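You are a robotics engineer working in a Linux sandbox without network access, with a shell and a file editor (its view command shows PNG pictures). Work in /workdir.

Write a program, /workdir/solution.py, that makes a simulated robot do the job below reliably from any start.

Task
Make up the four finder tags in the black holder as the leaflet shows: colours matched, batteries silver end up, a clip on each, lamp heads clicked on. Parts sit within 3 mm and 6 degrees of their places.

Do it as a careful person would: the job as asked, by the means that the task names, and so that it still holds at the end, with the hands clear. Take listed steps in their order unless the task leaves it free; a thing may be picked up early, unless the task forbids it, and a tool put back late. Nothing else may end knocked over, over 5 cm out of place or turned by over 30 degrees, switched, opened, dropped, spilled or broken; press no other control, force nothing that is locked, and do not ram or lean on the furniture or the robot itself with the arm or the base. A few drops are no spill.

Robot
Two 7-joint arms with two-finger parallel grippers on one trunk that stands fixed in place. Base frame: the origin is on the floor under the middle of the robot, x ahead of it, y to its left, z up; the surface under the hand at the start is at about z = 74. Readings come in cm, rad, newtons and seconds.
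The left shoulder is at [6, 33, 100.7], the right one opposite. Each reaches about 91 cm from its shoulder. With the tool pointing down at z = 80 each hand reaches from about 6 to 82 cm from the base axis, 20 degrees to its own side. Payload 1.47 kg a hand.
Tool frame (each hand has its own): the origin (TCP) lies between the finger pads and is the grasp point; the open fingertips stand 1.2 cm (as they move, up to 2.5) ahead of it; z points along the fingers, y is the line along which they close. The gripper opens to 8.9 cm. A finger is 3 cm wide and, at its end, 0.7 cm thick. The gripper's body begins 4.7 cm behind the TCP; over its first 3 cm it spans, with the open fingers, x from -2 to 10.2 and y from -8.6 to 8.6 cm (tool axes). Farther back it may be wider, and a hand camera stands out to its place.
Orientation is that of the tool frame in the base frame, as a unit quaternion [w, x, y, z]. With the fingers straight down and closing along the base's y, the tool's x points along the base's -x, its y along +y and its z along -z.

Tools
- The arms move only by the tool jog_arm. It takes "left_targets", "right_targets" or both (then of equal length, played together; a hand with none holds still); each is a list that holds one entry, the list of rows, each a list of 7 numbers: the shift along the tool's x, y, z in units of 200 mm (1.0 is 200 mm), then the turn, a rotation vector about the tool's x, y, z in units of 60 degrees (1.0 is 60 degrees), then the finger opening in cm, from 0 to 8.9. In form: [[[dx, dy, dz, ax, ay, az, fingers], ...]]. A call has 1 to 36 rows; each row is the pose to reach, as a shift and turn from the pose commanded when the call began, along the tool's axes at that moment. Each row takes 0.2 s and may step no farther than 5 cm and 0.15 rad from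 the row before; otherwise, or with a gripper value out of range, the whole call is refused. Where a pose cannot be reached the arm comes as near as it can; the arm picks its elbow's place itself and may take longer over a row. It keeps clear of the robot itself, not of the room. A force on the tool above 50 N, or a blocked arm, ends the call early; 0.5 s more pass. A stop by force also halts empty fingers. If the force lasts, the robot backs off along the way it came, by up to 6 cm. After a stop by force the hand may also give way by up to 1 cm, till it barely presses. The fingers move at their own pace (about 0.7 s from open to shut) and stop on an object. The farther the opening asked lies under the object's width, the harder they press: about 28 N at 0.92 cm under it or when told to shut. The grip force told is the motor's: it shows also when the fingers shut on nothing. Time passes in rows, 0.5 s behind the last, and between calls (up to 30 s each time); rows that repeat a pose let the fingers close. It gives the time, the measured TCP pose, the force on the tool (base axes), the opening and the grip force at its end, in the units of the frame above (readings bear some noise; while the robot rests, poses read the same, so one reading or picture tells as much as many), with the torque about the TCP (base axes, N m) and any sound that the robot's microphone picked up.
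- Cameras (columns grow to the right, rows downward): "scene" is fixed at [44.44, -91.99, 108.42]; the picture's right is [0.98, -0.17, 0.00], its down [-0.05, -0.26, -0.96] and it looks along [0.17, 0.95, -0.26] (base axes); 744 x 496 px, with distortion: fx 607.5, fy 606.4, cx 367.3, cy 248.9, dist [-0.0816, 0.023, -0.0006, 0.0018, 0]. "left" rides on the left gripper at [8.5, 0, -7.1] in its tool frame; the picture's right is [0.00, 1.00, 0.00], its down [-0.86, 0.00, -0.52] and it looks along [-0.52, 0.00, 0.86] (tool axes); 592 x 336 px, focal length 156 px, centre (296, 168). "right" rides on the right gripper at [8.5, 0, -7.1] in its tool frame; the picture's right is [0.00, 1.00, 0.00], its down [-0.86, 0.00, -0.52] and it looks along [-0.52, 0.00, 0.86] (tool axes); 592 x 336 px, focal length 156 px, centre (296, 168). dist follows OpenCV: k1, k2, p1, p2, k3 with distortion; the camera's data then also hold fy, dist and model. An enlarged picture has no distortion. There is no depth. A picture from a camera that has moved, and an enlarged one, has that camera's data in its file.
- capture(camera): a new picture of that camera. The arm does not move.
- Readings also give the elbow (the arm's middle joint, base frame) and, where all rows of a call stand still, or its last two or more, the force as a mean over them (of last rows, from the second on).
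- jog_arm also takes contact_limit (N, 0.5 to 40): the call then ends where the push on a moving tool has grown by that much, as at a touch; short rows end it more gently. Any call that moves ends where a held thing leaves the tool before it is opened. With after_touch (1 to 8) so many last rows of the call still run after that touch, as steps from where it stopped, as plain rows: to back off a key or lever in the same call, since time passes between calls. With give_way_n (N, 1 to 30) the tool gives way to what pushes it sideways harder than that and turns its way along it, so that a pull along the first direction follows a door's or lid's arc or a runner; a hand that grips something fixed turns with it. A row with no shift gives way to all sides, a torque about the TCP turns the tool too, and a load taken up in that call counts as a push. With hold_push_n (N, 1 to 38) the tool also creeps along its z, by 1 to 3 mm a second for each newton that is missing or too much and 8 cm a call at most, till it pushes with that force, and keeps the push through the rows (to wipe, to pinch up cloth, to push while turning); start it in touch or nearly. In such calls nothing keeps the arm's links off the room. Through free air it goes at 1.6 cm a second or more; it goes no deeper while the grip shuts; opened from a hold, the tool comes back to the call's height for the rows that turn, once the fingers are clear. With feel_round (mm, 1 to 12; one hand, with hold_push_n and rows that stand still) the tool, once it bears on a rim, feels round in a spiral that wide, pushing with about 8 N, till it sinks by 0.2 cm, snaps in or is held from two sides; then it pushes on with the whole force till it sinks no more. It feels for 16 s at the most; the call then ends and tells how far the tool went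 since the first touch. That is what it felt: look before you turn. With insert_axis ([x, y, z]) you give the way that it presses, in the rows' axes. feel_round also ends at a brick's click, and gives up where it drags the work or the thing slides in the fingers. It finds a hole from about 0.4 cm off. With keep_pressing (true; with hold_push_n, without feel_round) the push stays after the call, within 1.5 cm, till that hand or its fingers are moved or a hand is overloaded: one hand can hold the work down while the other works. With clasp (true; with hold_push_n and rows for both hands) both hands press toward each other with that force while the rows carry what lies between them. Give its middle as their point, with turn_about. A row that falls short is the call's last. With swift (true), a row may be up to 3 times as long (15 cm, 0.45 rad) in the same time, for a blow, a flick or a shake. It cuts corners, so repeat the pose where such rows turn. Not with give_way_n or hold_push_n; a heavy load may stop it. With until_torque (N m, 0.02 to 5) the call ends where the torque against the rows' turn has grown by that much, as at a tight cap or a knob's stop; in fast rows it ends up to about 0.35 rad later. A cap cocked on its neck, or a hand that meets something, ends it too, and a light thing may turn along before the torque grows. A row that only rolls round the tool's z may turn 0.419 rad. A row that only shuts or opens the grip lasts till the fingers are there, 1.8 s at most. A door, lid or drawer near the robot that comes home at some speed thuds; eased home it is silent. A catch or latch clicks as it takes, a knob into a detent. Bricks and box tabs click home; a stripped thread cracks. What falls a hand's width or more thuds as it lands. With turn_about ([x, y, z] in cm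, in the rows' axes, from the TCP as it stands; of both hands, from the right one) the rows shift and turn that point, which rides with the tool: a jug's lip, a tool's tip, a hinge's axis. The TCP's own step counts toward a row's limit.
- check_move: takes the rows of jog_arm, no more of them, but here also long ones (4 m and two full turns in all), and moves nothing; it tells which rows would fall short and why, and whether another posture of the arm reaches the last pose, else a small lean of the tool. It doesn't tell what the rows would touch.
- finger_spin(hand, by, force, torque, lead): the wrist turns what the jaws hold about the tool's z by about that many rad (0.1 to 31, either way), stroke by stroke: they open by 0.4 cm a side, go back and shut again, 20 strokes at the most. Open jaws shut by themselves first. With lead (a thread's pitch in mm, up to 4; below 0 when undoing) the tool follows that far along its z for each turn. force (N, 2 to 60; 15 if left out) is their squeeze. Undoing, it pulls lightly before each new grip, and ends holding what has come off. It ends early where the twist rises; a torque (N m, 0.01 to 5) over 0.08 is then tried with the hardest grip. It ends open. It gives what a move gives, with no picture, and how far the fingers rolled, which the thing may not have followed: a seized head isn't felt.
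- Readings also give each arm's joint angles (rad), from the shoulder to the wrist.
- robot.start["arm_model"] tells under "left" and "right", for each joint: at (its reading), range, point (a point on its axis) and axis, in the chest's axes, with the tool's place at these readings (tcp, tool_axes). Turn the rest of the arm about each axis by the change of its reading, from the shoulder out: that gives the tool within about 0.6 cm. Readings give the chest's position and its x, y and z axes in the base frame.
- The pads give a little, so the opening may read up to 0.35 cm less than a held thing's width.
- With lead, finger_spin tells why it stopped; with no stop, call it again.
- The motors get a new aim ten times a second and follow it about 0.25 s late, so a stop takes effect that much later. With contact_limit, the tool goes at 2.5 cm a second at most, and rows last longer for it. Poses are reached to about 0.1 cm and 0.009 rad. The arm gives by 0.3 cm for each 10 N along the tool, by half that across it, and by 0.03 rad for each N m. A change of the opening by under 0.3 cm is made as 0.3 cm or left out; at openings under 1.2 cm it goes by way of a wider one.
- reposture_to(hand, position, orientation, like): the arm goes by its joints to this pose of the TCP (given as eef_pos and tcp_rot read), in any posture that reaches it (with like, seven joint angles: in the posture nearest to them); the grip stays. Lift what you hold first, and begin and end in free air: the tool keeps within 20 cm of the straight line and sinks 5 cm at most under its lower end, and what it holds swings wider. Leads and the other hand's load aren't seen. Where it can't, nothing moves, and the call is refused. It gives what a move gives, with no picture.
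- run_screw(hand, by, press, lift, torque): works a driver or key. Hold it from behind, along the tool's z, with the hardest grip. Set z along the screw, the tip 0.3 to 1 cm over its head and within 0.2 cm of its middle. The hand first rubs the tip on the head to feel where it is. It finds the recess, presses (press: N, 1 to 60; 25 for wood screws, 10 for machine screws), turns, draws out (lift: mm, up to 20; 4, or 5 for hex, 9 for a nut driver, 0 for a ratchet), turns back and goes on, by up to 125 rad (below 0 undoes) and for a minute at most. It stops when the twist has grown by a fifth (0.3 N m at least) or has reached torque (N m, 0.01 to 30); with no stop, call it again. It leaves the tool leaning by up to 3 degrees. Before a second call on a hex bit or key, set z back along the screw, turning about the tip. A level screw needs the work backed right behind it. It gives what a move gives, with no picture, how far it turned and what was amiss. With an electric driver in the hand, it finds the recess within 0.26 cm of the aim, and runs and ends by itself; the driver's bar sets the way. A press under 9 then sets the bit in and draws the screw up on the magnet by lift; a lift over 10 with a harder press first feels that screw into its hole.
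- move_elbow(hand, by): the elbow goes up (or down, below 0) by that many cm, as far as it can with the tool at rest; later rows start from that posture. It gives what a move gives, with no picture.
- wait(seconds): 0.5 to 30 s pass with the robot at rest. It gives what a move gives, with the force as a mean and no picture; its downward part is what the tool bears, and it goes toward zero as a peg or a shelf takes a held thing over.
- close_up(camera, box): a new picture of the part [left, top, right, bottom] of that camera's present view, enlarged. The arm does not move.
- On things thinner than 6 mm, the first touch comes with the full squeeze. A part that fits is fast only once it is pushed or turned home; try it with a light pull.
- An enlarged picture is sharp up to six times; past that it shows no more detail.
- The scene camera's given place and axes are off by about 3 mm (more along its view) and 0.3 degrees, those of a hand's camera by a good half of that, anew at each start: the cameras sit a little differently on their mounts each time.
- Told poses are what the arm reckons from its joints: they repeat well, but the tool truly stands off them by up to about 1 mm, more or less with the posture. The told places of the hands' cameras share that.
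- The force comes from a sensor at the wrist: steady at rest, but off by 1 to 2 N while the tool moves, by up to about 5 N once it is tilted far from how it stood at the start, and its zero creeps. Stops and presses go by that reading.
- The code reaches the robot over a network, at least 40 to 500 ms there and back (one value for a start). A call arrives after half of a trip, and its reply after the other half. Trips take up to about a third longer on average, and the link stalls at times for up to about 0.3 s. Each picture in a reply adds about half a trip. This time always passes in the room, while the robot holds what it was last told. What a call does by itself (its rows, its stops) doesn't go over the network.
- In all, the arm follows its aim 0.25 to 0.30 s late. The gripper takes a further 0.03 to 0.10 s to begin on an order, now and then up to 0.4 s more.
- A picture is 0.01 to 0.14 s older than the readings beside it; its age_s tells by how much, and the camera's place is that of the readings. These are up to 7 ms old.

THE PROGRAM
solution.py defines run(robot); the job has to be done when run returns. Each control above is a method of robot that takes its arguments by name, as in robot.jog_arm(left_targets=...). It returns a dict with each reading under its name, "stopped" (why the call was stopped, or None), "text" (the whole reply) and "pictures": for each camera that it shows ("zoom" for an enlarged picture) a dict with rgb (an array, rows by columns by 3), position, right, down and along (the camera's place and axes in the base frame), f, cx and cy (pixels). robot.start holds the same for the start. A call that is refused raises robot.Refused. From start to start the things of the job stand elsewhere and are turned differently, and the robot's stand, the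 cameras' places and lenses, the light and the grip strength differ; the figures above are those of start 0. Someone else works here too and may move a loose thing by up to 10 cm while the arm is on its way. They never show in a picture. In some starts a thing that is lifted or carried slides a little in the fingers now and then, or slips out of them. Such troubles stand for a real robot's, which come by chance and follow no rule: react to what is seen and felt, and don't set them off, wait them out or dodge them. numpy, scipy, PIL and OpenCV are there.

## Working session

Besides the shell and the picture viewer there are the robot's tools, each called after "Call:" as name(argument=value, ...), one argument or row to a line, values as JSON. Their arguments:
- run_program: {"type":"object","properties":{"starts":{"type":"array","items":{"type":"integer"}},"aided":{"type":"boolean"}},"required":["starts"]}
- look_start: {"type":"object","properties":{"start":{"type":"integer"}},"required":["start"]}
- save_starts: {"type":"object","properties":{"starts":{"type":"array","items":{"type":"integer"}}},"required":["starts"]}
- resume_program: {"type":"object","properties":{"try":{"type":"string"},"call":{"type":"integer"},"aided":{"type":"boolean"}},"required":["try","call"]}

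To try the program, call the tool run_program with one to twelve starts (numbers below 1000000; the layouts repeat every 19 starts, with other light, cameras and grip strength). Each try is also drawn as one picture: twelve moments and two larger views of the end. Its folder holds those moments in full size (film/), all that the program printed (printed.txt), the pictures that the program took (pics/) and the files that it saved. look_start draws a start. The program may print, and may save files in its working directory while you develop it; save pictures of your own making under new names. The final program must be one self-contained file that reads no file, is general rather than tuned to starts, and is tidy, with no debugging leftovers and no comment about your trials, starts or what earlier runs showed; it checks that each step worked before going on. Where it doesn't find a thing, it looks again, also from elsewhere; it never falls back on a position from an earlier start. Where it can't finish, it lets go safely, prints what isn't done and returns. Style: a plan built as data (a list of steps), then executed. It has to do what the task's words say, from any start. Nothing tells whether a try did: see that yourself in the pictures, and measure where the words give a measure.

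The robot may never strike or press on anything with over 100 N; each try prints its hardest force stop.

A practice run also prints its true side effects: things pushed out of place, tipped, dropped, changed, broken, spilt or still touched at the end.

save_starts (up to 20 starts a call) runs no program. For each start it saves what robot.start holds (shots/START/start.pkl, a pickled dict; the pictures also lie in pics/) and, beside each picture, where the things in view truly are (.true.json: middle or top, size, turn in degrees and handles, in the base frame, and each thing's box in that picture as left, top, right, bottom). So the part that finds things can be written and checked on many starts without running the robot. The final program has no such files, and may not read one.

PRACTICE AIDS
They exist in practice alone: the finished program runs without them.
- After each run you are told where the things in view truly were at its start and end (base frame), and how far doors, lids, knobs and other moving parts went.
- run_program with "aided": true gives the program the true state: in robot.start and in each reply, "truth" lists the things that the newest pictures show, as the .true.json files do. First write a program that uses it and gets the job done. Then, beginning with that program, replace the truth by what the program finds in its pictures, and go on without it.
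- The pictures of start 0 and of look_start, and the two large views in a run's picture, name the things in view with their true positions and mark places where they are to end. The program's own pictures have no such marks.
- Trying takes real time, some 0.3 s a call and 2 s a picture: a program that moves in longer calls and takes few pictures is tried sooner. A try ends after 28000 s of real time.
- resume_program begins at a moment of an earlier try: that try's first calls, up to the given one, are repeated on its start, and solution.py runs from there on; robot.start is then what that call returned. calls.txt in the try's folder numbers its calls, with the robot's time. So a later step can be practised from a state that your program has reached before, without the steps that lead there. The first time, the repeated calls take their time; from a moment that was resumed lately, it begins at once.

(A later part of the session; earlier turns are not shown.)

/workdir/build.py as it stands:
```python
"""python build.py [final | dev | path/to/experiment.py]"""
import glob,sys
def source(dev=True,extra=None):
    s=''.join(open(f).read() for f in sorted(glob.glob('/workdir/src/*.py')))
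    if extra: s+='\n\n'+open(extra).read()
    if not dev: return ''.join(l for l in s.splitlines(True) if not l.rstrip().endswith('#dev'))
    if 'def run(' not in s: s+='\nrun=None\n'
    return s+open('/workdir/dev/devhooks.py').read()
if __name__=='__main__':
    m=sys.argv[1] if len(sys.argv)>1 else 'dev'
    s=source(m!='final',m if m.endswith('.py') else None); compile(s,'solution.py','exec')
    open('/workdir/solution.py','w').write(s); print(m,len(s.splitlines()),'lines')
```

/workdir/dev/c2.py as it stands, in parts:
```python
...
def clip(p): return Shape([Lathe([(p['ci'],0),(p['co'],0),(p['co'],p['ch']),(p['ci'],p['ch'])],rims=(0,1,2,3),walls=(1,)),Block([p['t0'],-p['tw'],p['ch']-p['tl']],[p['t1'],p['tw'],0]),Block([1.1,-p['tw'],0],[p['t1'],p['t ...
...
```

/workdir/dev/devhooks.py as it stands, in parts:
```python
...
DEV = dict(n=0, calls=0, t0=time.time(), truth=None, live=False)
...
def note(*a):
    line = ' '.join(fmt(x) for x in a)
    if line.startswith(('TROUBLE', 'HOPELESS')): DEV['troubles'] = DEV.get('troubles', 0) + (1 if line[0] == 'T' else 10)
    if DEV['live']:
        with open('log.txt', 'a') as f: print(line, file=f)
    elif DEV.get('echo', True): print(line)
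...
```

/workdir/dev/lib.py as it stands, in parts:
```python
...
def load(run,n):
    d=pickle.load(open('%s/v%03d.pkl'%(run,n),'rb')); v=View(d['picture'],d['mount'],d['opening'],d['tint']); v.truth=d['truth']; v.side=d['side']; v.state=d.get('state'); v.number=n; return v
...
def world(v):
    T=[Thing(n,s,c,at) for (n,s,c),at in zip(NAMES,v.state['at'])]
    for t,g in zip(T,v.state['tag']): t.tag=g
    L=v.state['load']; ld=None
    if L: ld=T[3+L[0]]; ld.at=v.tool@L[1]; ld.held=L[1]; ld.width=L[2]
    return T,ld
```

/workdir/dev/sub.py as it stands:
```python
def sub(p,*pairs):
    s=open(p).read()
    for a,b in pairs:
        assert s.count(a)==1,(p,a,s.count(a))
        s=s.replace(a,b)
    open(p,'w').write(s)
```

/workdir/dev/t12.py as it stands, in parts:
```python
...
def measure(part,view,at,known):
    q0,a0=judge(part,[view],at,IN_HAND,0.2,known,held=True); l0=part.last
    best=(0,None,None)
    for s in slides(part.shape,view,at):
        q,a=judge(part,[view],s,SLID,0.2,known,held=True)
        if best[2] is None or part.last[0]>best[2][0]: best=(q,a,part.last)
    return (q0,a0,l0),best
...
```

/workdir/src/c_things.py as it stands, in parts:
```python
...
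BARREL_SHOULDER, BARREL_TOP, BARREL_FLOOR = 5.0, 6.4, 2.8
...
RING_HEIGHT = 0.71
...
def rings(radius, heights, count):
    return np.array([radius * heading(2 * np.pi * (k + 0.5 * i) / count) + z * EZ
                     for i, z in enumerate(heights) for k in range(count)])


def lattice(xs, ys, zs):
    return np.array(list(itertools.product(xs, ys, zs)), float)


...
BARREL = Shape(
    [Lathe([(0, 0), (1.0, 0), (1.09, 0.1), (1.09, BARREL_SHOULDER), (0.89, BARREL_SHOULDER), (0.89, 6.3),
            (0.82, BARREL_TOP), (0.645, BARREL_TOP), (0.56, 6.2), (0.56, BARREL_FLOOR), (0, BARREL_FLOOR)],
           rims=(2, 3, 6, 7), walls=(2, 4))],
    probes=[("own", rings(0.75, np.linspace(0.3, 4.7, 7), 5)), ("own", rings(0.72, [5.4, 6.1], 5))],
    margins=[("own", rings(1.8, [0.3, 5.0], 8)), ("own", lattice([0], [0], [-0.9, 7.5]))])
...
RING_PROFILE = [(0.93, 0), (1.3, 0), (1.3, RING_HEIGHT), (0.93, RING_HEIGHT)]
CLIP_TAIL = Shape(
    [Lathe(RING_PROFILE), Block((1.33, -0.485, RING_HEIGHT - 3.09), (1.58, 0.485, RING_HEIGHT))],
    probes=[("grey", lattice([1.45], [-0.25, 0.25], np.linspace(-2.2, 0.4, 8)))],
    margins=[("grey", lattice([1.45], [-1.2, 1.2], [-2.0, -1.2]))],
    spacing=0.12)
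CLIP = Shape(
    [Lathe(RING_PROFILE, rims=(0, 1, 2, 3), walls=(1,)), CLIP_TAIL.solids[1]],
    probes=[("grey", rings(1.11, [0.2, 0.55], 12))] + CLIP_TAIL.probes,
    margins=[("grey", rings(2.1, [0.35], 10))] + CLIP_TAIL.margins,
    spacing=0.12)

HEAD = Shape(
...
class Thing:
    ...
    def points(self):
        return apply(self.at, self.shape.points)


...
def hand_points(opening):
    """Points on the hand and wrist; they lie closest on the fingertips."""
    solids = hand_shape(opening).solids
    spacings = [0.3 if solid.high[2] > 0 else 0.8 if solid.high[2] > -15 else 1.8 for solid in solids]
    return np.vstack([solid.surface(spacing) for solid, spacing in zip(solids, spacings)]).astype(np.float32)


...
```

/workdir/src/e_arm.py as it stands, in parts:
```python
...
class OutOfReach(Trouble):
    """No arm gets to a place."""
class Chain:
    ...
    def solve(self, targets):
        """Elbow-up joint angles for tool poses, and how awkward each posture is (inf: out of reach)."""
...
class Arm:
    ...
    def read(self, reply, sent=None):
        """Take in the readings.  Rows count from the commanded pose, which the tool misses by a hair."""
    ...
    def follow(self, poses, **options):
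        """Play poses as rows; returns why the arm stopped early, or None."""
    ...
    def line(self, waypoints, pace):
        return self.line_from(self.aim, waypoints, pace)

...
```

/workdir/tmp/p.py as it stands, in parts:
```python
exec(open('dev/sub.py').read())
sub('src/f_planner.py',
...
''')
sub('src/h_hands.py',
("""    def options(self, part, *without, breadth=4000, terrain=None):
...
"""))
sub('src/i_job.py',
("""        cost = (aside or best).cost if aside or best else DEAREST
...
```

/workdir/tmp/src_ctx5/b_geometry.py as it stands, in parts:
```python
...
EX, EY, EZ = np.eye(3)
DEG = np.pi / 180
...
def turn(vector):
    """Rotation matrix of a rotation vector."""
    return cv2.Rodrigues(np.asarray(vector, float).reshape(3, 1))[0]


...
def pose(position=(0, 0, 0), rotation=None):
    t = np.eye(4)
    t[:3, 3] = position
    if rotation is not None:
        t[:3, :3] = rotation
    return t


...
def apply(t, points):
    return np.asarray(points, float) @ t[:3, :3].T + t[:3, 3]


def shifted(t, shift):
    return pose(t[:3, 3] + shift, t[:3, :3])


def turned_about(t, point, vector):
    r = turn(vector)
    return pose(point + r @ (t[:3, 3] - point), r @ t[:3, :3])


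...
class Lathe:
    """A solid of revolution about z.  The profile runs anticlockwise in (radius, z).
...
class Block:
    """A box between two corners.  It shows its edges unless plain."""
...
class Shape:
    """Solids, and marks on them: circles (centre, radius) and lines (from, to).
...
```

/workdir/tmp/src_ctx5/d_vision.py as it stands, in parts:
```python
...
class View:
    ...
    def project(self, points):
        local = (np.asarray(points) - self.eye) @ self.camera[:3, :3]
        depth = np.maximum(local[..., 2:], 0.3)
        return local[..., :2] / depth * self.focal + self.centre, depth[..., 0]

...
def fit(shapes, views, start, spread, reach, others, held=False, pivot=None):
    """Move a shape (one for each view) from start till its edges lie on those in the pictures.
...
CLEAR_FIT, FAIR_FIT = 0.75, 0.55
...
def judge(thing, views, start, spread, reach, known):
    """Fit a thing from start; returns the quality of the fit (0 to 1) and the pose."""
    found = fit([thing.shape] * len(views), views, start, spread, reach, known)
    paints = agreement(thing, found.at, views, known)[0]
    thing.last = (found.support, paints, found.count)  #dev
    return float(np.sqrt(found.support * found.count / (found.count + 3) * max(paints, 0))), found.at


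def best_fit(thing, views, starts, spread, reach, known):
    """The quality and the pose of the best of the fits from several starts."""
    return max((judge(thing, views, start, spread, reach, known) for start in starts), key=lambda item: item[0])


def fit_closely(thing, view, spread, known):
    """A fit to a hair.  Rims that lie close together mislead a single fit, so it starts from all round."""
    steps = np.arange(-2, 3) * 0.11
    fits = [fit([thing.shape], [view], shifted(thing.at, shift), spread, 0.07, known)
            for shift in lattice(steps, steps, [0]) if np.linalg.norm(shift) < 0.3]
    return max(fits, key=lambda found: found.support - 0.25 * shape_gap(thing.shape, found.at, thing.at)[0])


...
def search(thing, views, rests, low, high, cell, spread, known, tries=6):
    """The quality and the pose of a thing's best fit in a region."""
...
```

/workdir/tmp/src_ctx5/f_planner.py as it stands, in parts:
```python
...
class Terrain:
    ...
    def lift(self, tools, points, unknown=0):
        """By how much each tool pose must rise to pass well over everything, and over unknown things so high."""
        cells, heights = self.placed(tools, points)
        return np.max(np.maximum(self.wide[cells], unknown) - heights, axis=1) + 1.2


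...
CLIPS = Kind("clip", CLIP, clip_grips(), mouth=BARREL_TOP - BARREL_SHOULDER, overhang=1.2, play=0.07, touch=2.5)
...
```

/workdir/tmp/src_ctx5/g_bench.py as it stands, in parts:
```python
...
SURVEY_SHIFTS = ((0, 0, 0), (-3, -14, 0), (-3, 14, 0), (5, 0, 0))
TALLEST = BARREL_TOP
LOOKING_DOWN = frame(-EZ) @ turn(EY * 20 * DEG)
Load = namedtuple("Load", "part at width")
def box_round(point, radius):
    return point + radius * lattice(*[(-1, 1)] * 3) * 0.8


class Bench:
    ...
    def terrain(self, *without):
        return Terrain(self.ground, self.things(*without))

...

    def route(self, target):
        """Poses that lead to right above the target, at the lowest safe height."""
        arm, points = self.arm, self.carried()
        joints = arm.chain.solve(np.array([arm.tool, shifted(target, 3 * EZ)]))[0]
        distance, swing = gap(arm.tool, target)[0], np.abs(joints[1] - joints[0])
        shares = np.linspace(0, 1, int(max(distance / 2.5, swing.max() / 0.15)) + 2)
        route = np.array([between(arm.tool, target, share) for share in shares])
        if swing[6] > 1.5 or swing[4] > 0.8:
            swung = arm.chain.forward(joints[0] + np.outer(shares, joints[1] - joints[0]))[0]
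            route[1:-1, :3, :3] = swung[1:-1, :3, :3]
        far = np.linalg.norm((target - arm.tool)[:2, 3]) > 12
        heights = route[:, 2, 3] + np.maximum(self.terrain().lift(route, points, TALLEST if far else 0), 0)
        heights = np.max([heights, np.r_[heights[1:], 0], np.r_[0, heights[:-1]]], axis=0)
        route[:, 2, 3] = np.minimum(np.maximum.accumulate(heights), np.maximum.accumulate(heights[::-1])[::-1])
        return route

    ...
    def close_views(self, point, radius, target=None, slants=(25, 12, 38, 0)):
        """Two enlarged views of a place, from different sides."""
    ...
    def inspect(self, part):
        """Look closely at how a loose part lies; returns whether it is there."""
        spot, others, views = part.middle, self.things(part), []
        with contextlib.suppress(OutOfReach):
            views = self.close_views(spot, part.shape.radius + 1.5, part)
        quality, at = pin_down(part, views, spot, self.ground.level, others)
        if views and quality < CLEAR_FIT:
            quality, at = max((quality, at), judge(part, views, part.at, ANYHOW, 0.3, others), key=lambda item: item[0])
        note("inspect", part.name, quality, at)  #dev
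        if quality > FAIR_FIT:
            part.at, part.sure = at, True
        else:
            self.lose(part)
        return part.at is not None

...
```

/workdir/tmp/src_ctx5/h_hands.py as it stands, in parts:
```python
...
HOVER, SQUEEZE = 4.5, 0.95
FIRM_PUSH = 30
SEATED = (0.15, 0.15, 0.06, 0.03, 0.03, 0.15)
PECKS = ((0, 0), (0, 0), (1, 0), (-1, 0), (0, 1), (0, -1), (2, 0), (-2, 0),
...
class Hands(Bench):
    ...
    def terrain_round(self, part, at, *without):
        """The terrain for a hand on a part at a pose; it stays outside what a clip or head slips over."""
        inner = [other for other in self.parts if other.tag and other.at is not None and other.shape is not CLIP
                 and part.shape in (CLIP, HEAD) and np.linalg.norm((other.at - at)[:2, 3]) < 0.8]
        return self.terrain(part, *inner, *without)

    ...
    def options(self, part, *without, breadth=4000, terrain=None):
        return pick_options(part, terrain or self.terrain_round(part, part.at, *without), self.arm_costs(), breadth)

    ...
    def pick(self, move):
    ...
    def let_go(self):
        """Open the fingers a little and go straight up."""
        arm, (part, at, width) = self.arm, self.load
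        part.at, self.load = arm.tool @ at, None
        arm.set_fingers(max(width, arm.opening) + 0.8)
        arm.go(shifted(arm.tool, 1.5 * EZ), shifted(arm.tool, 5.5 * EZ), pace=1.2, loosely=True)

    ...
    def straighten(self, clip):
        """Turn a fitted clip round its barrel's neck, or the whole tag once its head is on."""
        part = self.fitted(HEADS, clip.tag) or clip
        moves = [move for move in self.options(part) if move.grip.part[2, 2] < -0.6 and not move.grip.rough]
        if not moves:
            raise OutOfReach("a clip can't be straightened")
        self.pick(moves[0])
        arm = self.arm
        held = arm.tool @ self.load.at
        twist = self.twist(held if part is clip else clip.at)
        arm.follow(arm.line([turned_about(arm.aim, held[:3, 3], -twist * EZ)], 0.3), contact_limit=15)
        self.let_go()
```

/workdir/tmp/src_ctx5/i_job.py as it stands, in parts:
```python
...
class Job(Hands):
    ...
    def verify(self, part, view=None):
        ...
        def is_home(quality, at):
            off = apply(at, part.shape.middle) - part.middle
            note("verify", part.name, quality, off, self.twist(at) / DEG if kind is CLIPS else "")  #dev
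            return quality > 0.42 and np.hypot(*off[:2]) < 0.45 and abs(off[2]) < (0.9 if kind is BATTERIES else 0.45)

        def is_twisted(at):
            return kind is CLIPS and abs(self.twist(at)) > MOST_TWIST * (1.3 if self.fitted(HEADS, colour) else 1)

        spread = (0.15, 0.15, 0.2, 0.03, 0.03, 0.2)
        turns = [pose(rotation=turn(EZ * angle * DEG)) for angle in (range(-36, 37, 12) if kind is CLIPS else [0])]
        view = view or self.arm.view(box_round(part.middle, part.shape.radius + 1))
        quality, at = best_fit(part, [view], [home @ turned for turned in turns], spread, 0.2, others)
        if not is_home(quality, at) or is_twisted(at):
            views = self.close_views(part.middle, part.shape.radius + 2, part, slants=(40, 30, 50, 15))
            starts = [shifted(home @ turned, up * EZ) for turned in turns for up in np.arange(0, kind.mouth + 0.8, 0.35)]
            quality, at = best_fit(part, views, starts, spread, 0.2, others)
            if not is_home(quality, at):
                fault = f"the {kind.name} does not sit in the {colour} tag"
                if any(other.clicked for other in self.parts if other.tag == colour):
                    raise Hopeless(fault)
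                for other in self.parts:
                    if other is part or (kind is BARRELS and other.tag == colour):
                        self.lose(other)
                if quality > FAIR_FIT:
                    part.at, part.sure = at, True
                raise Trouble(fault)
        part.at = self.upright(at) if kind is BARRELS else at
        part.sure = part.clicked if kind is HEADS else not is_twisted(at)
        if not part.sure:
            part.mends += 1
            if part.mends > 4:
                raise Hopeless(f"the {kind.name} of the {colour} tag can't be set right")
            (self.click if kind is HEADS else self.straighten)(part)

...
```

```bash
cd /workdir && python - <<'E'
exec(open('dev/sub.py').read())
sub('src/c_things.py',
('''CLIP_TAIL = Shape(
    [Lathe(RING_PROFILE), Block((1.33, -0.485, RING_HEIGHT - 3.09), (1.58, 0.485, RING_HEIGHT))],
    probes=[("grey", lattice([1.45], [-0.25, 0.25], np.linspace(-2.2, 0.4, 8)))],
    margins=[("grey", lattice([1.45], [-1.2, 1.2], [-2.0, -1.2]))],
    spacing=0.12)
CLIP = Shape(
    [Lathe(RING_PROFILE, rims=(0, 1, 2, 3), walls=(1,)), CLIP_TAIL.solids[1]],
    probes=[("grey", rings(1.11, [0.2, 0.55], 12))] + CLIP_TAIL.probes,
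    margins=[("grey", rings(2.1, [0.35], 10))] + CLIP_TAIL.margins,
    spacing=0.12)
''','''TAIL = Block((1.33, -0.485, RING_HEIGHT - 3.09), (1.58, 0.485, RING_HEIGHT))
TAIL_ALONE = Shape([Lathe(RING_PROFILE), TAIL], spacing=0.12)
CLIP = Shape(
    [Lathe(RING_PROFILE, rims=(0, 1, 2, 3), walls=(1,)), TAIL],
    probes=[("grey", rings(1.11, [0.2, 0.55], 12)),
            ("grey", lattice([1.45], [-0.25, 0.25], np.linspace(-2.2, 0.4, 8)))],
    margins=[("grey", rings(2.1, [0.35], 10)), ("grey", lattice([1.45], [-1.2, 1.2], [-2.0, -1.2]))],
    spacing=0.12)
'''))
sub('src/d_vision.py',
('''def fit_closely(''','''def find_tail(clip, views, at, known):
    """A clip's ring fits however it is turned, so its tail is sought all round the ring.

    Returns the quality and the pose of the fit, and whether the tail is plain to see.
    """
    sides = [np.eye(4)] if clip.tag else [np.eye(4), pose(RING_HEIGHT * EZ, turn(EX * np.pi))]
    starts = [at @ side @ pose(rotation=turn(EZ * angle * DEG)) for side in sides for angle in range(0, 360, 12)]
    fits = [fit([TAIL_ALONE] * len(views), views, start, (0.03,) * 3 + (0.06,) * 3, 0.15, known,
                pivot=apply(at, RING_HEIGHT / 2 * EZ)) for start in starts]
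    evidence = np.array([found.count * (found.support - 0.45) for found in fits])
    best = evidence.argmax() if evidence.max() > max(evidence[0], 0) + 6 else 0
    note("  tail", best, evidence[0], evidence.max())  #dev
    quality, at = judge(clip, views, fits[best].at if best else at, (0.1,) * 3 + (0.03, 0.03, 0.2), 0.15, known)
    return quality, at, evidence[best] > 14


def fit_closely('''))
sub('src/g_bench.py',
('''        note("inspect", part.name, quality, at)  #dev
''','''        if part.shape is CLIP and quality > FAIR_FIT:
            quality, at, plain = find_tail(part, views, at, others)
            if not plain:
                views += self.close_views(spot, part.shape.radius + 1.5, part, slants=(50, 38, 25))
                quality, at, _ = find_tail(part, views, at, others)
        note("inspect", part.name, quality, at)  #dev
'''),
('''        far = np.linalg.norm((target - arm.tool)[:2, 3]) > 12
        heights = route[:, 2, 3] + np.maximum(self.terrain().lift(route, points, TALLEST if far else 0), 0)
''','''        unknown = self.tallest() if np.linalg.norm((target - arm.tool)[:2, 3]) > 12 else 0
        heights = route[:, 2, 3] + np.maximum(self.terrain().lift(route, points, unknown), 0)
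'''),
('''    def route(self, target):
''','''    def tallest(self):
        """How high a part may stand that someone has put in the way; a load is carried no higher than need be."""
        if not self.load:
            return BARREL_TOP
        return max((BARREL_TOP if part.at is None else part.points[:, 2].max() - self.ground.level
                    for part in self.parts if not part.tag and part is not self.load.part), default=0)

    def route(self, target):
'''),
('''TALLEST = BARREL_TOP
''',''))
sub('src/h_hands.py',
('''        moves = [move for move in self.options(part) if move.grip.part[2, 2] < -0.6 and not move.grip.rough]
        if not moves:
            raise OutOfReach("a clip can't be straightened")
        self.pick(moves[0])
        arm = self.arm
        held = arm.tool @ self.load.at
        twist = self.twist(held if part is clip else clip.at)
        arm.follow(arm.line([turned_about(arm.aim, held[:3, 3], -twist * EZ)], 0.3), contact_limit=15)
        self.let_go()
''','''        terrain = self.terrain_round(part, part.at)

        def turned(tool, at):
            return turned_about(tool, at[:3, 3], -np.clip(self.twist(at), -LONGEST_TURN, LONGEST_TURN) * EZ)

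        def cost(move):
            end = turned(move.tool, clip.at)[None]
            return move.cost + terrain.cost(end, hand_points(3.4))[0] + move.arm.chain.solve(end)[1][0]

        moves = [move for move in self.options(part) if move.grip.part[2, 2] < -0.6 and not move.grip.rough]
        if not moves:
            raise OutOfReach("a clip can't be straightened")
        self.pick(min(moves[:40], key=cost))
        arm = self.arm
        end = turned(arm.aim, arm.tool @ self.load.at if part is clip else clip.at)
        arm.follow(arm.line([end], 0.5), contact_limit=15)
        self.let_go()
'''),
('''FIRM_PUSH = 30
''','''FIRM_PUSH, LONGEST_TURN = 30, 60 * DEG
'''))
sub('src/i_job.py',
('''        spread = (0.15, 0.15, 0.2, 0.03, 0.03, 0.2)
        turns = [pose(rotation=turn(EZ * angle * DEG)) for angle in (range(-36, 37, 12) if kind is CLIPS else [0])]
        view = view or self.arm.view(box_round(part.middle, part.shape.radius + 1))
        quality, at = best_fit(part, [view], [home @ turned for turned in turns], spread, 0.2, others)
        if not is_home(quality, at) or is_twisted(at):
            views = self.close_views(part.middle, part.shape.radius + 2, part, slants=(40, 30, 50, 15))
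            starts = [shifted(home @ turned, up * EZ) for turned in turns for up in np.arange(0, kind.mouth + 0.8, 0.35)]
            quality, at = best_fit(part, views, starts, spread, 0.2, others)
            if not is_home(quality, at):
''','''        def measure(views, heights):
            starts = [shifted(home, up * EZ) for up in heights]
            quality, at = best_fit(part, views, starts, (0.15, 0.15, 0.2, 0.03, 0.03, 0.2), 0.2, others)
            return find_tail(part, views, at, others) if kind is CLIPS else (quality, at, True)

        quality, at, plain = measure([view or self.arm.view(box_round(part.middle, part.shape.radius + 1))], [0])
        if not (is_home(quality, at) and plain) or is_twisted(at):
            views = self.close_views(part.middle, part.shape.radius + 2, part, slants=(40, 30, 50, 15))
            quality, at, _ = measure(views, np.arange(0, kind.mouth + 0.8, 0.35))
            if not is_home(quality, at):
'''),
('''            off = apply(at, part.shape.middle) - part.middle
''','''            off = (at - home)[:3, 3] if kind is CLIPS else apply(at, part.shape.middle) - part.middle
'''),
('''            if part.mends > 4:''','''            if part.mends > 6:'''))
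E
cat > tmp/q11.py <<'E'
exec(open('/workdir/dev/lib.py').read())
import re
DEV['echo']=False
# new verify on the recorded check views: twist against truth
for run in sys.argv[1:]:
    L=open(run+'/log.txt').read().split('\n'); vs=[]
    for i,l in enumerate(L):
        if l.startswith('   view'): vs.append(int(l.split()[1]))
        if l.startswith('verify clip'):
            two=len([x for x in L[max(i-6,0):i] if x.startswith('   view')])>1 and run.endswith('47')
            views=[load(run,n) for n in vs[-2 if two else -1:]]
            T,ld=world(views[-1])
            bars=[t for t in T if t.shape is BARREL and t.tag and any(c.shape is CLIP and c.tag==t.tag for c in T)]
            b=min(bars,key=lambda t:np.linalg.norm(views[-1].project(apply(t.at,5*EZ))[0]-views[-1].size/2))
            c=[t for t in T if t.shape is CLIP and t.tag==b.tag][0]
            home=b.at@pose(BARREL_SHOULDER*EZ,turn(EZ*np.pi)); known=[t for t in T if t.at is not None and t is not c and t is not ld]
            q,at=best_fit(c,views,[home],(0.15,0.15,0.2,0.03,0.03,0.2),0.2,known); q,at,plain=find_tail(c,views,at,known)
            tail=-at[:3,0]@T[0].at[:3,:3]; tw=np.degrees(np.arctan2(tail[1],tail[0]))
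            tr=[t for t in views[-1].truth if t['name']=='parcel clip' and np.linalg.norm(t['centre']-apply(home,CLIP.middle))<0.8]
            print(run[5:],vs[-1],len(views),'q %.2f'%q,plain,'tw %.1f'%tw,'true',[(t[[k for k in t if 'turn' in k or 'yaw' in k][0]]+270)%360-180 for t in tr],'old',l.split()[-1],flush=True)
E
export OMP_NUM_THREADS=1; (python tmp/q11.py runs/022_start4[0-7] runs/020_start2* > tmp/a.txt &  python tmp/q11.py runs/022_start{49,50,73,35} runs/020_start3* > tmp/b.txt; wait); cat tmp/a.txt tmp/b.txt > tmp/c.txt; python - <<'E'
import numpy as np,re
E=[];n=0
for l in open('/workdir/tmp/c.txt'):
    s=l.split(); tr=eval(re.search(r'\[.*\]',l)[0]); 
    if not tr: print(l,end=''); continue
    e=(float(s[7])-tr[0]+180)%360-180; n+=s[5]=='False'
    if s[5]=='True': E.append((e,float(s[-1])-tr[0]))
    if abs(e)>3 or '47' in s[0]: print(l,end='')
E=np.array(E); print(len(E),n,np.percentile(abs(E),[50,90,99],axis=0))
E
```

```text
022_start40 122 1 q 0.83 False tw -6.3 true [11.0] old 11.139
022_start43 100 1 q 0.84 False tw -1.9 true [14.0] old 14.689
022_start47 97 1 q 0.73 False tw -151.0 true [-152.0] old -21.220
022_start47 99 2 q 0.82 True tw -151.6 true [-152.0] old -49.540
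022_start47 103 1 q 0.77 False tw -155.0 true [-155.0] old 13.136
022_start47 105 2 q 0.80 True tw -155.2 true [-155.0] old -47.998
022_start47 110 2 q 0.57 False tw 4.0 true [-113.0] old -19.874
022_start47 112 2 q 0.86 False tw -112.1 true [-113.0] old -48.314
022_start47 117 2 q 0.53 False tw 9.0 true [-70.0] old 9.500
022_start47 119 2 q 0.79 True tw -69.6 true [-70.0] old -48.016
022_start47 124 2 q 0.62 False tw -6.2 true [-17.0] old -16.701
022_start47 126 2 q 0.81 True tw -15.8 true [-17.0] old -15.765
020_start22 100 1 q 0.81 False tw -1.6 true [13.0] old 13.623
020_start28 99 1 q 0.81 False tw -0.3 true [18.0] old 16.975
022_start50 162 1 q 0.63 True tw -3.3 true [0.0] old 16.461
020_start33 187 1 q 0.69 True tw -3.5 true [0.0] old -3.529
152 135 [[ 0.35    0.337 ]
 [ 1.29    1.4477]
 [ 2.994  71.4112]]
```

```bash
cd /workdir && ls && wc -l src/*.py && python build.py dev && python -c "import solution"
```

```text
build.py
dev
pics
runs
shots
solution.py
src
start0
tmp
    13 src/a_head.py
   212 src/b_geometry.py
   182 src/c_things.py
   447 src/d_vision.py
   192 src/e_arm.py
   315 src/f_planner.py
   317 src/g_bench.py
   333 src/h_hands.py
   341 src/i_job.py
  2352 total
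dev 2425 lines
```

```bash
cd /workdir && cat src/a_head.py src/b_geometry.py src/c_things.py
```

```text
"""Make up the four finder tags in the black holder: barrel, battery, clip and lamp head.

Lengths are in cm, angles in rad, forces in N.  A pose is a 4 x 4 matrix.
"""
import contextlib
import functools
import itertools
from collections import namedtuple

import cv2
import numpy as np
from scipy.spatial.transform import Rotation


# ---------------------------------------------------------------- poses

EX, EY, EZ = np.eye(3)
DEG = np.pi / 180


def unit(v):
    v = np.asarray(v, float)
    return v / np.maximum(np.linalg.norm(v, axis=-1, keepdims=True), 1e-12)


def turn(vector):
    """Rotation matrix of a rotation vector."""
    return cv2.Rodrigues(np.asarray(vector, float).reshape(3, 1))[0]


def turn_vector(matrix):
    return Rotation.from_matrix(matrix).as_rotvec()


def angle_between(a, b):
    return float(np.arccos(np.clip(unit(a) @ unit(b), -1, 1)))


def pose(position=(0, 0, 0), rotation=None):
    t = np.eye(4)
    t[:3, 3] = position
    if rotation is not None:
        t[:3, :3] = rotation
    return t


def inverse(t):
    return pose(-t[:3, :3].T @ t[:3, 3], t[:3, :3].T)


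def apply(t, points):
    return np.asarray(points, float) @ t[:3, :3].T + t[:3, 3]


def shifted(t, shift):
    return pose(t[:3, 3] + shift, t[:3, :3])


def turned_about(t, point, vector):
    r = turn(vector)
    return pose(point + r @ (t[:3, 3] - point), r @ t[:3, :3])


def frame(z, x=EX):
    """Rotation whose z axis is z and whose x axis is as near to x as can be."""
    z = unit(z)
    y = np.cross(z, x)
    y = unit(y if np.linalg.norm(y) > 1e-6 else np.cross(z, np.roll(x, 1)))
    return np.column_stack([np.cross(y, z), y, z])


def heading(angle):
    return np.array([np.cos(angle), np.sin(angle), 0.0])


def gap(a, b):
    """Distance and angle between two poses."""
    cosine = (np.trace(a[:3, :3].T @ b[:3, :3]) - 1) / 2
    return float(np.linalg.norm(a[:3, 3] - b[:3, 3])), float(np.arccos(np.clip(cosine, -1, 1)))


def between(a, b, share):
    step = turn_vector(a[:3, :3].T @ b[:3, :3])
    return pose(a[:3, 3] + share * (b[:3, 3] - a[:3, 3]), a[:3, :3] @ turn(share * step))


# ---------------------------------------------------------------- solids

def line_samples(a, b, spacing):
    count = max(2, int(np.linalg.norm(b - a) / spacing + 0.37))
    return a + np.outer((np.arange(count) + 0.5) / count, b - a), np.tile(unit(b - a), (count, 1))


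def circle_samples(centre, radius, spacing):
    count = max(12, int(2 * np.pi * radius / spacing + 0.37))
    angles = (np.arange(count) + 0.5) * 2 * np.pi / count
    outward = np.column_stack([np.cos(angles), np.sin(angles), np.zeros(count)])
    return centre + radius * outward, np.cross(EZ, outward)


def joined(pieces):
    return tuple(np.concatenate(column) for column in zip(*pieces))


class Lathe:
    """A solid of revolution about z.  The profile runs anticlockwise in (radius, z).

    rims names the corners that show as circles, walls the stretches that show as outlines.
    """

    def __init__(self, profile, rims=(), walls=(), at=(0, 0, 0)):
        self.at = np.array(at, float)
        self.a = np.array(profile, float)
        self.b = np.roll(self.a, -1, axis=0)
        self.rims, self.walls = rims, walls

    def edges(self, eye, spacing):
        pieces = [circle_samples(self.at + self.a[i, 1] * EZ, self.a[i, 0], spacing) for i in self.rims]
        eye = eye - self.at
        for i in self.walls:
            (r0, z0), (r1, z1) = self.a[i], self.b[i]
            cosine = (r0 + (r1 - r0) / (z1 - z0) * (eye[2] - z0)) / max(np.hypot(*eye[:2]), 1e-6)
            if abs(cosine) < 1:
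                for side in (-1, 1):
                    out = heading(np.arctan2(eye[1], eye[0]) + side * np.arccos(cosine))
                    ends = [self.at + (r + 0.002) * out + z * EZ for r, z in (self.a[i], self.b[i])]
                    pieces.append(line_samples(*ends, spacing))
        return pieces

    def hit(self, eye, rays):
        """How far along each ray the solid is first met."""
        o = eye - self.at
        (r0, z0), (r1, z1) = self.a.T, self.b.T
        flat = np.abs(z1 - z0) < 1e-6
        dx, dy, dz = (rays[:, k:k + 1] for k in range(3))
        with np.errstate(all="ignore"):
            t = (z0[flat] - o[2]) / dz
            r = np.hypot(o[0] + t * dx, o[1] + t * dy)
            found = [np.where(((r - r0[flat]) * (r - r1[flat]) < 0) & (t > 0), t, np.inf)]
            r0, z0, r1, z1 = r0[~flat], z0[~flat], r1[~flat], z1[~flat]
            slope = (r1 - r0) / (z1 - z0)
            at_eye = r0 + slope * (o[2] - z0)
            qa = dx ** 2 + dy ** 2 - (slope * dz) ** 2
            qb = o[0] * dx + o[1] * dy - at_eye * slope * dz
            root = np.sqrt(qb ** 2 - qa * (o[0] ** 2 + o[1] ** 2 - at_eye ** 2))
            for t in ((-qb - root) / qa, (-qb + root) / qa):
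                z = o[2] + t * dz
                found.append(np.where(((z - z0) * (z - z1) < 0) & (t > 0), t, np.inf))
        return np.hstack(found).min(axis=1)

    def corners(self):
        return np.vstack([circle_samples(self.at + z * EZ, r, 0.5)[0] for r, z in self.a])

    def surface(self, spacing):
        rings = []
        for a, b in zip(self.a, self.b):
            if a[0] or b[0]:
                for share in np.linspace(0, 1, int(np.linalg.norm(b - a) / spacing) + 1, endpoint=False):
                    r, z = a + share * (b - a)
                    rings.append(circle_samples(self.at + z * EZ, r, spacing)[0])
        return np.vstack(rings)


class Block:
    """A box between two corners.  It shows its edges unless plain."""

    def __init__(self, low, high, plain=False):
        self.low, self.high = np.minimum(low, high).astype(float), np.maximum(low, high).astype(float)
        self.plain = plain

    def corners(self):
        return np.array(list(itertools.product(*zip(self.low, self.high))))

    def edges(self, eye, spacing):
        c = self.corners()
        pairs = [(i, i | bit) for i in range(8) for bit in (1, 2, 4) if not i & bit]
        return [] if self.plain else [line_samples(c[i], c[j], spacing) for i, j in pairs]

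    def hit(self, eye, rays):
        with np.errstate(all="ignore"):
            t0, t1 = (self.low - eye) / rays, (self.high - eye) / rays
        near, far = np.minimum(t0, t1).max(axis=1), np.maximum(t0, t1).min(axis=1)
        return np.where((near < far) & (near > 0), near, np.inf)

    def surface(self, spacing):
        axes = [np.linspace(a, b, int((b - a) / spacing) + 2) for a, b in zip(self.low, self.high)]
        grid = np.stack(np.meshgrid(*axes), axis=-1).reshape(-1, 3)
        return grid[np.any((grid == self.low) | (grid == self.high), axis=1)]


class Shape:
    """Solids, and marks on them: circles (centre, radius) and lines (from, to).

    probes are (paint, points) inside the shape, margins (paint, points) just outside it.
    """

    def __init__(self, solids, circles=(), lines=(), probes=(), margins=(), spacing=0.15):
        self.solids, self.probes, self.margins, self.spacing = solids, probes, margins, spacing
        self.marks = [circle_samples(np.array(c, float), r, spacing) for c, r in circles]
        self.marks += [line_samples(np.array(a, float), np.array(b, float), spacing) for a, b in lines]

    def points(self):
        return np.vstack([solid.surface(0.2) for solid in self.solids])

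    def middle(self):
        return (self.points.min(axis=0) + self.points.max(axis=0)) / 2

    def radius(self):
        return np.linalg.norm(self.points - self.middle, axis=1).max()

    def hit(self, eye, rays):
        return np.min([solid.hit(eye, rays) for solid in self.solids], axis=0)

    def edges(self, eye):
        """Points and directions of the edges that the eye sees, in the shape's frame."""
        pieces = [piece for solid in self.solids for piece in solid.edges(eye, self.spacing)]
        slack = np.concatenate([np.full(len(p), 0.04) for p, _ in pieces]
                               + [np.full(len(p), 0.4) for p, _ in self.marks])
        points, directions = joined(pieces + self.marks)
        distance = np.linalg.norm(points - eye, axis=1)
        seen = self.hit(eye, (points - eye) / distance[:, None]) > distance - slack
        return points[seen], directions[seen]


# ---------------------------------------------------------------- the things of the job

START_LEVEL = 74.0
COLOURS = ("red", "yellow", "green", "blue")
HOLE_PLACES = dict(zip(COLOURS, (9.3, 3.1, -3.1, -9.3)))
ROW_PLACES = (7.8, 2.6, -2.6, -7.8)
HOLDER_TOP, HOLE_FLOOR = 2.58, 0.6
RACK_TOP, RACK_FLOOR = 1.83, 0.5
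BARREL_SHOULDER, BARREL_TOP, BARREL_FLOOR = 5.0, 6.4, 2.8
BATTERY_TOP = 4.4
RING_HEIGHT = 0.71
HEAD_TOP = 4.25


def rings(radius, heights, count):
    return np.array([radius * heading(2 * np.pi * (k + 0.5 * i) / count) + z * EZ
                     for i, z in enumerate(heights) for k in range(count)])


def lattice(xs, ys, zs):
    return np.array(list(itertools.product(xs, ys, zs)), float)


def outline(corners):
    return list(zip(corners, corners[1:] + corners[:1]))


HOLDER = Shape(
    [Block((-3.39, -12.14, 0), (3.39, 12.14, HOLDER_TOP))]
    + [Block((-1.2, side * 12.14, 0), (1.2, side * 14.41, 0.25)) for side in (-1, 1)],
    circles=[((0, y, HOLDER_TOP), 1.29) for y in HOLE_PLACES.values()],
    lines=[line for y in HOLE_PLACES.values() for line in outline(
        [(x, y + dy, HOLDER_TOP + 0.02) for x, dy in ((-3.108, -1.4), (-2.005, -1.4), (-2.005, 1.4), (-3.108, 1.4))])],
    probes=[(colour, lattice([-2.55], y + np.linspace(-1, 1, 5), [HOLDER_TOP])) for colour, y in HOLE_PLACES.items()]
    + [("dark", lattice([-1, 2.8], np.linspace(-11.5, 11.5, 8), [HOLDER_TOP]))],
    spacing=0.3)

RACK = Shape(
    [Block((-1.774, -9.78, 0), (1.774, 9.78, RACK_TOP))],
    circles=[((0, y, RACK_TOP), 0.694) for y in ROW_PLACES],
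    probes=[("wood", lattice([-1.3, 1.3], np.linspace(-9.4, 9.4, 12), [RACK_TOP])),
            ("dark", lattice([0], ROW_PLACES, [RACK_TOP, RACK_TOP + 0.5]))],
    margins=[("wood", lattice([-2.6, 2.6], np.linspace(-9, 9, 5), [RACK_TOP])),
             ("wood", lattice([-1, 0, 1], [-10.6, 10.6], [RACK_TOP]))],
    spacing=0.3)

PEG_BOARD = Shape(
    [Block((-2.18, -9.78, 0), (2.18, 9.78, 0.55))]
    + [Lathe([(0, 0.55), (1.025, 0.55), (1.025, 3.5), (0.82, 3.5), (0.82, 4.1), (0.65, 4.3), (0, 4.3)],
             rims=(2, 5), walls=(1, 3), at=(0, y, 0)) for y in ROW_PLACES],
    probes=[("wood", lattice([-1.7, 1.7], np.linspace(-9.4, 9.4, 12), [0.55])),
            ("wood", lattice([0], ROW_PLACES, [2.0, 3.0, 4.0]))],
    margins=[("wood", lattice([-3.0, 3.0], np.linspace(-9, 9, 5), [0.55])),
             ("wood", lattice([-1, 0, 1], [-10.6, 10.6], [0.55]))],
    spacing=0.3)

BARREL = Shape(
    [Lathe([(0, 0), (1.0, 0), (1.09, 0.1), (1.09, BARREL_SHOULDER), (0.89, BARREL_SHOULDER), (0.89, 6.3),
            (0.82, BARREL_TOP), (0.645, BARREL_TOP), (0.56, 6.2), (0.56, BARREL_FLOOR), (0, BARREL_FLOOR)],
           rims=(2, 3, 6, 7), walls=(2, 4))],
    probes=[("own", rings(0.75, np.linspace(0.3, 4.7, 7), 5)), ("own", rings(0.72, [5.4, 6.1], 5))],
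    margins=[("own", rings(1.8, [0.3, 5.0], 8)), ("own", lattice([0], [0], [-0.9, 7.5]))])

BATTERY = Shape(
    [Lathe([(0, 0), (0.5, 0), (0.5, 2.92), (0.5, 4.25), (0.18, 4.25), (0.18, BATTERY_TOP), (0, BATTERY_TOP)],
           rims=(1, 2, 3), walls=(1, 2))],
    probes=[("dark", rings(0.25, np.linspace(0.3, 2.6, 6), 3)), ("silver", rings(0.25, [3.3, 3.75, 3.95, 4.15], 3))],
    margins=[("dark", rings(1.2, [0.5, 2.2], 6)), ("dark", lattice([0], [0], [-0.7, 5.0]))],
    spacing=0.1)

RING_PROFILE = [(0.93, 0), (1.3, 0), (1.3, RING_HEIGHT), (0.93, RING_HEIGHT)]
TAIL = Block((1.33, -0.485, RING_HEIGHT - 3.09), (1.58, 0.485, RING_HEIGHT))
TAIL_ALONE = Shape([Lathe(RING_PROFILE), TAIL], spacing=0.12)
CLIP = Shape(
    [Lathe(RING_PROFILE, rims=(0, 1, 2, 3), walls=(1,)), TAIL],
    probes=[("grey", rings(1.11, [0.2, 0.55], 12)),
            ("grey", lattice([1.45], [-0.25, 0.25], np.linspace(-2.2, 0.4, 8)))],
    margins=[("grey", rings(2.1, [0.35], 10)), ("grey", lattice([1.45], [-1.2, 1.2], [-2.0, -1.2]))],
    spacing=0.12)

HEAD = Shape(
    [Lathe([(0, 1.0), (0.986, 1.0), (0.986, 0), (1.276, 0), (1.276, 1.8), (1.218, 1.8), (1.218, 3.39),
            (0.946, 4.0), (0.45, HEAD_TOP), (0, HEAD_TOP)], rims=(2, 3, 4, 7), walls=(3, 5, 6))],
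    probes=[("dark", rings(0.95, [0.25, 0.85, 1.45], 6)), ("own", rings(0.85, [2.2, 2.9, 3.6], 6))],
    margins=[("own", rings(2.0, [2.9], 8)), ("own", lattice([0], [0], [5.0])), ("dark", rings(2.0, [0.8], 8))])

ROUND = (BARREL, BATTERY, HEAD)
TAG_ROOM = Shape([Block((-1.6, -1.35, 0), (1.35, 1.35, HOLE_FLOOR + BARREL_FLOOR + BATTERY_TOP))])


def resting(shape, down):
    """The pose of a shape that lies on a level top at z = 0 with this direction of its own down."""
    rotation = frame(-unit(down)).T
    lowest = (shape.points @ rotation.T)[:, 2].min()
    return pose(np.r_[-(rotation @ shape.middle)[:2], -lowest], rotation)


def headings(shape, rest, step):
    """A resting pose, turned to every heading that looks different."""
    if shape in ROUND and abs(rest[2, 2]) > 0.999:
        return [rest]
    return [pose(rotation=turn(EZ * angle)) @ rest for angle in np.arange(0, 2 * np.pi, step)]


RESTS = {
    BARREL: [resting(BARREL, down) for down in (-EZ, -EX, EZ)],
    BATTERY: [resting(BATTERY, down) for down in (-EZ, -EX, EZ)],
    HEAD: [resting(HEAD, down) for down in ((-1, 0, 0.03), -EZ)],
    CLIP: [resting(CLIP, down)
           for down in ((-0.674, 0, -0.738), -EZ, (0.574, 0.819, 0), (0.574, -0.819, 0), EX, EZ)]}


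class Thing:
    """Something on the table; at is its pose, or None while its place is not known.

    tag is the colour of the tag that a part is fitted to; sure says that it was looked at closely there.
    """

    def __init__(self, name, shape, colour=None, at=None):
        self.name, self.shape, self.colour, self.at = name, shape, colour, at
        self.last_seen = self.tag = None
        self.sure = self.doubted = self.clicked = False
        self.asides = self.mends = 0

    def paint(self, name):
        return self.colour if name == "own" else name

    @property
    def middle(self):
        return apply(self.at, self.shape.middle)

    @property
    def points(self):
        return apply(self.at, self.shape.points)


# ---------------------------------------------------------------- the hand

WIDEST = 8.9
PAD_HALF_WIDTH, PAD_LENGTH = 1.5, 3.8
MOUNT = pose((8.5, 0, -7.1), np.column_stack([(0, 1, 0), (-0.8563, 0, -0.5165), (-0.5165, 0, 0.8563)]))


def tip_reach(opening):
    """How far ahead of the TCP the fingertips stand: they swing forward as they close."""
    return np.sqrt(5.5 ** 2 - (3.5465 - (8.89 - opening) / 2) ** 2) - 3.004


@functools.lru_cache(maxsize=None)
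def hand_shape(opening):
    tip, inner = tip_reach(opening), opening / 2
    knuckle = min(5.2 + 0.52 * opening, 8.6)
    finger = [(1.6, inner, inner + 0.72, 0, 4.2), (0.8, inner, inner + 1.4, 1.05, 4.2),
              (1.6, inner, inner + 1.9, 3.6, 6.0), (1.9, inner, inner + 3.6, 5.2, 7.5), (1.9, 0, knuckle, 6.4, 11.0)]
    solids = [Block((-x, side * y0, tip - near), (x, side * y1, tip - far), plain=True)
              for x, y0, y1, near, far in finger for side in (-1, 1)]
    body = [((-2.3, -5.3, -4.4), (2.3, 5.3, -8)), ((-3.8, -5.3, -8), (3.8, 5.3, -15)),
            ((-5.4, -1.9, -7.8), (-3, 1.9, -12.2)), ((-4.2, -4.2, -15), (4.2, 4.2, -22)),
            ((-6, -12, -22), (12, 12, -29)), ((7.0, -1.5, -6.2), (10.6, 1.5, -9.8)), ((3.5, -1.0, -8.3), (8, 1.0, -12.5))]
    solids += [Block(low, high, plain=True) for low, high in body]
    return Shape(solids)


@functools.lru_cache(maxsize=None)
def hand_points(opening):
    """Points on the hand and wrist; they lie closest on the fingertips."""
    solids = hand_shape(opening).solids
    spacings = [0.3 if solid.high[2] > 0 else 0.8 if solid.high[2] > -15 else 1.8 for solid in solids]
    return np.vstack([solid.surface(spacing) for solid, spacing in zip(solids, spacings)]).astype(np.float32)


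def finger_marks(opening):
    """The crisp edges of the fingertips, by which a hand's camera is calibrated."""
    tip, inner = tip_reach(opening), opening / 2
    lines = [((-1.1, inner, tip - 0.132), (1.1, inner, tip - 0.132)),
             ((-1.478, inner, tip - 0.5), (-1.478, inner, tip - 1.3)),
             ((1.552, inner + 0.7, tip - 0.35), (1.552, inner + 0.7, tip - 1.0)),
             ((1.4, inner + 0.3, tip - 0.035), (1.4, inner + 0.6, tip - 0.035))]
    return Shape([Block((-2.3, -5.3, -4.4), (2.3, 5.3, -8), plain=True)], spacing=0.06,
                 lines=[np.multiply(line, (1, side, 1)) for line in lines for side in (-1, 1)])
```

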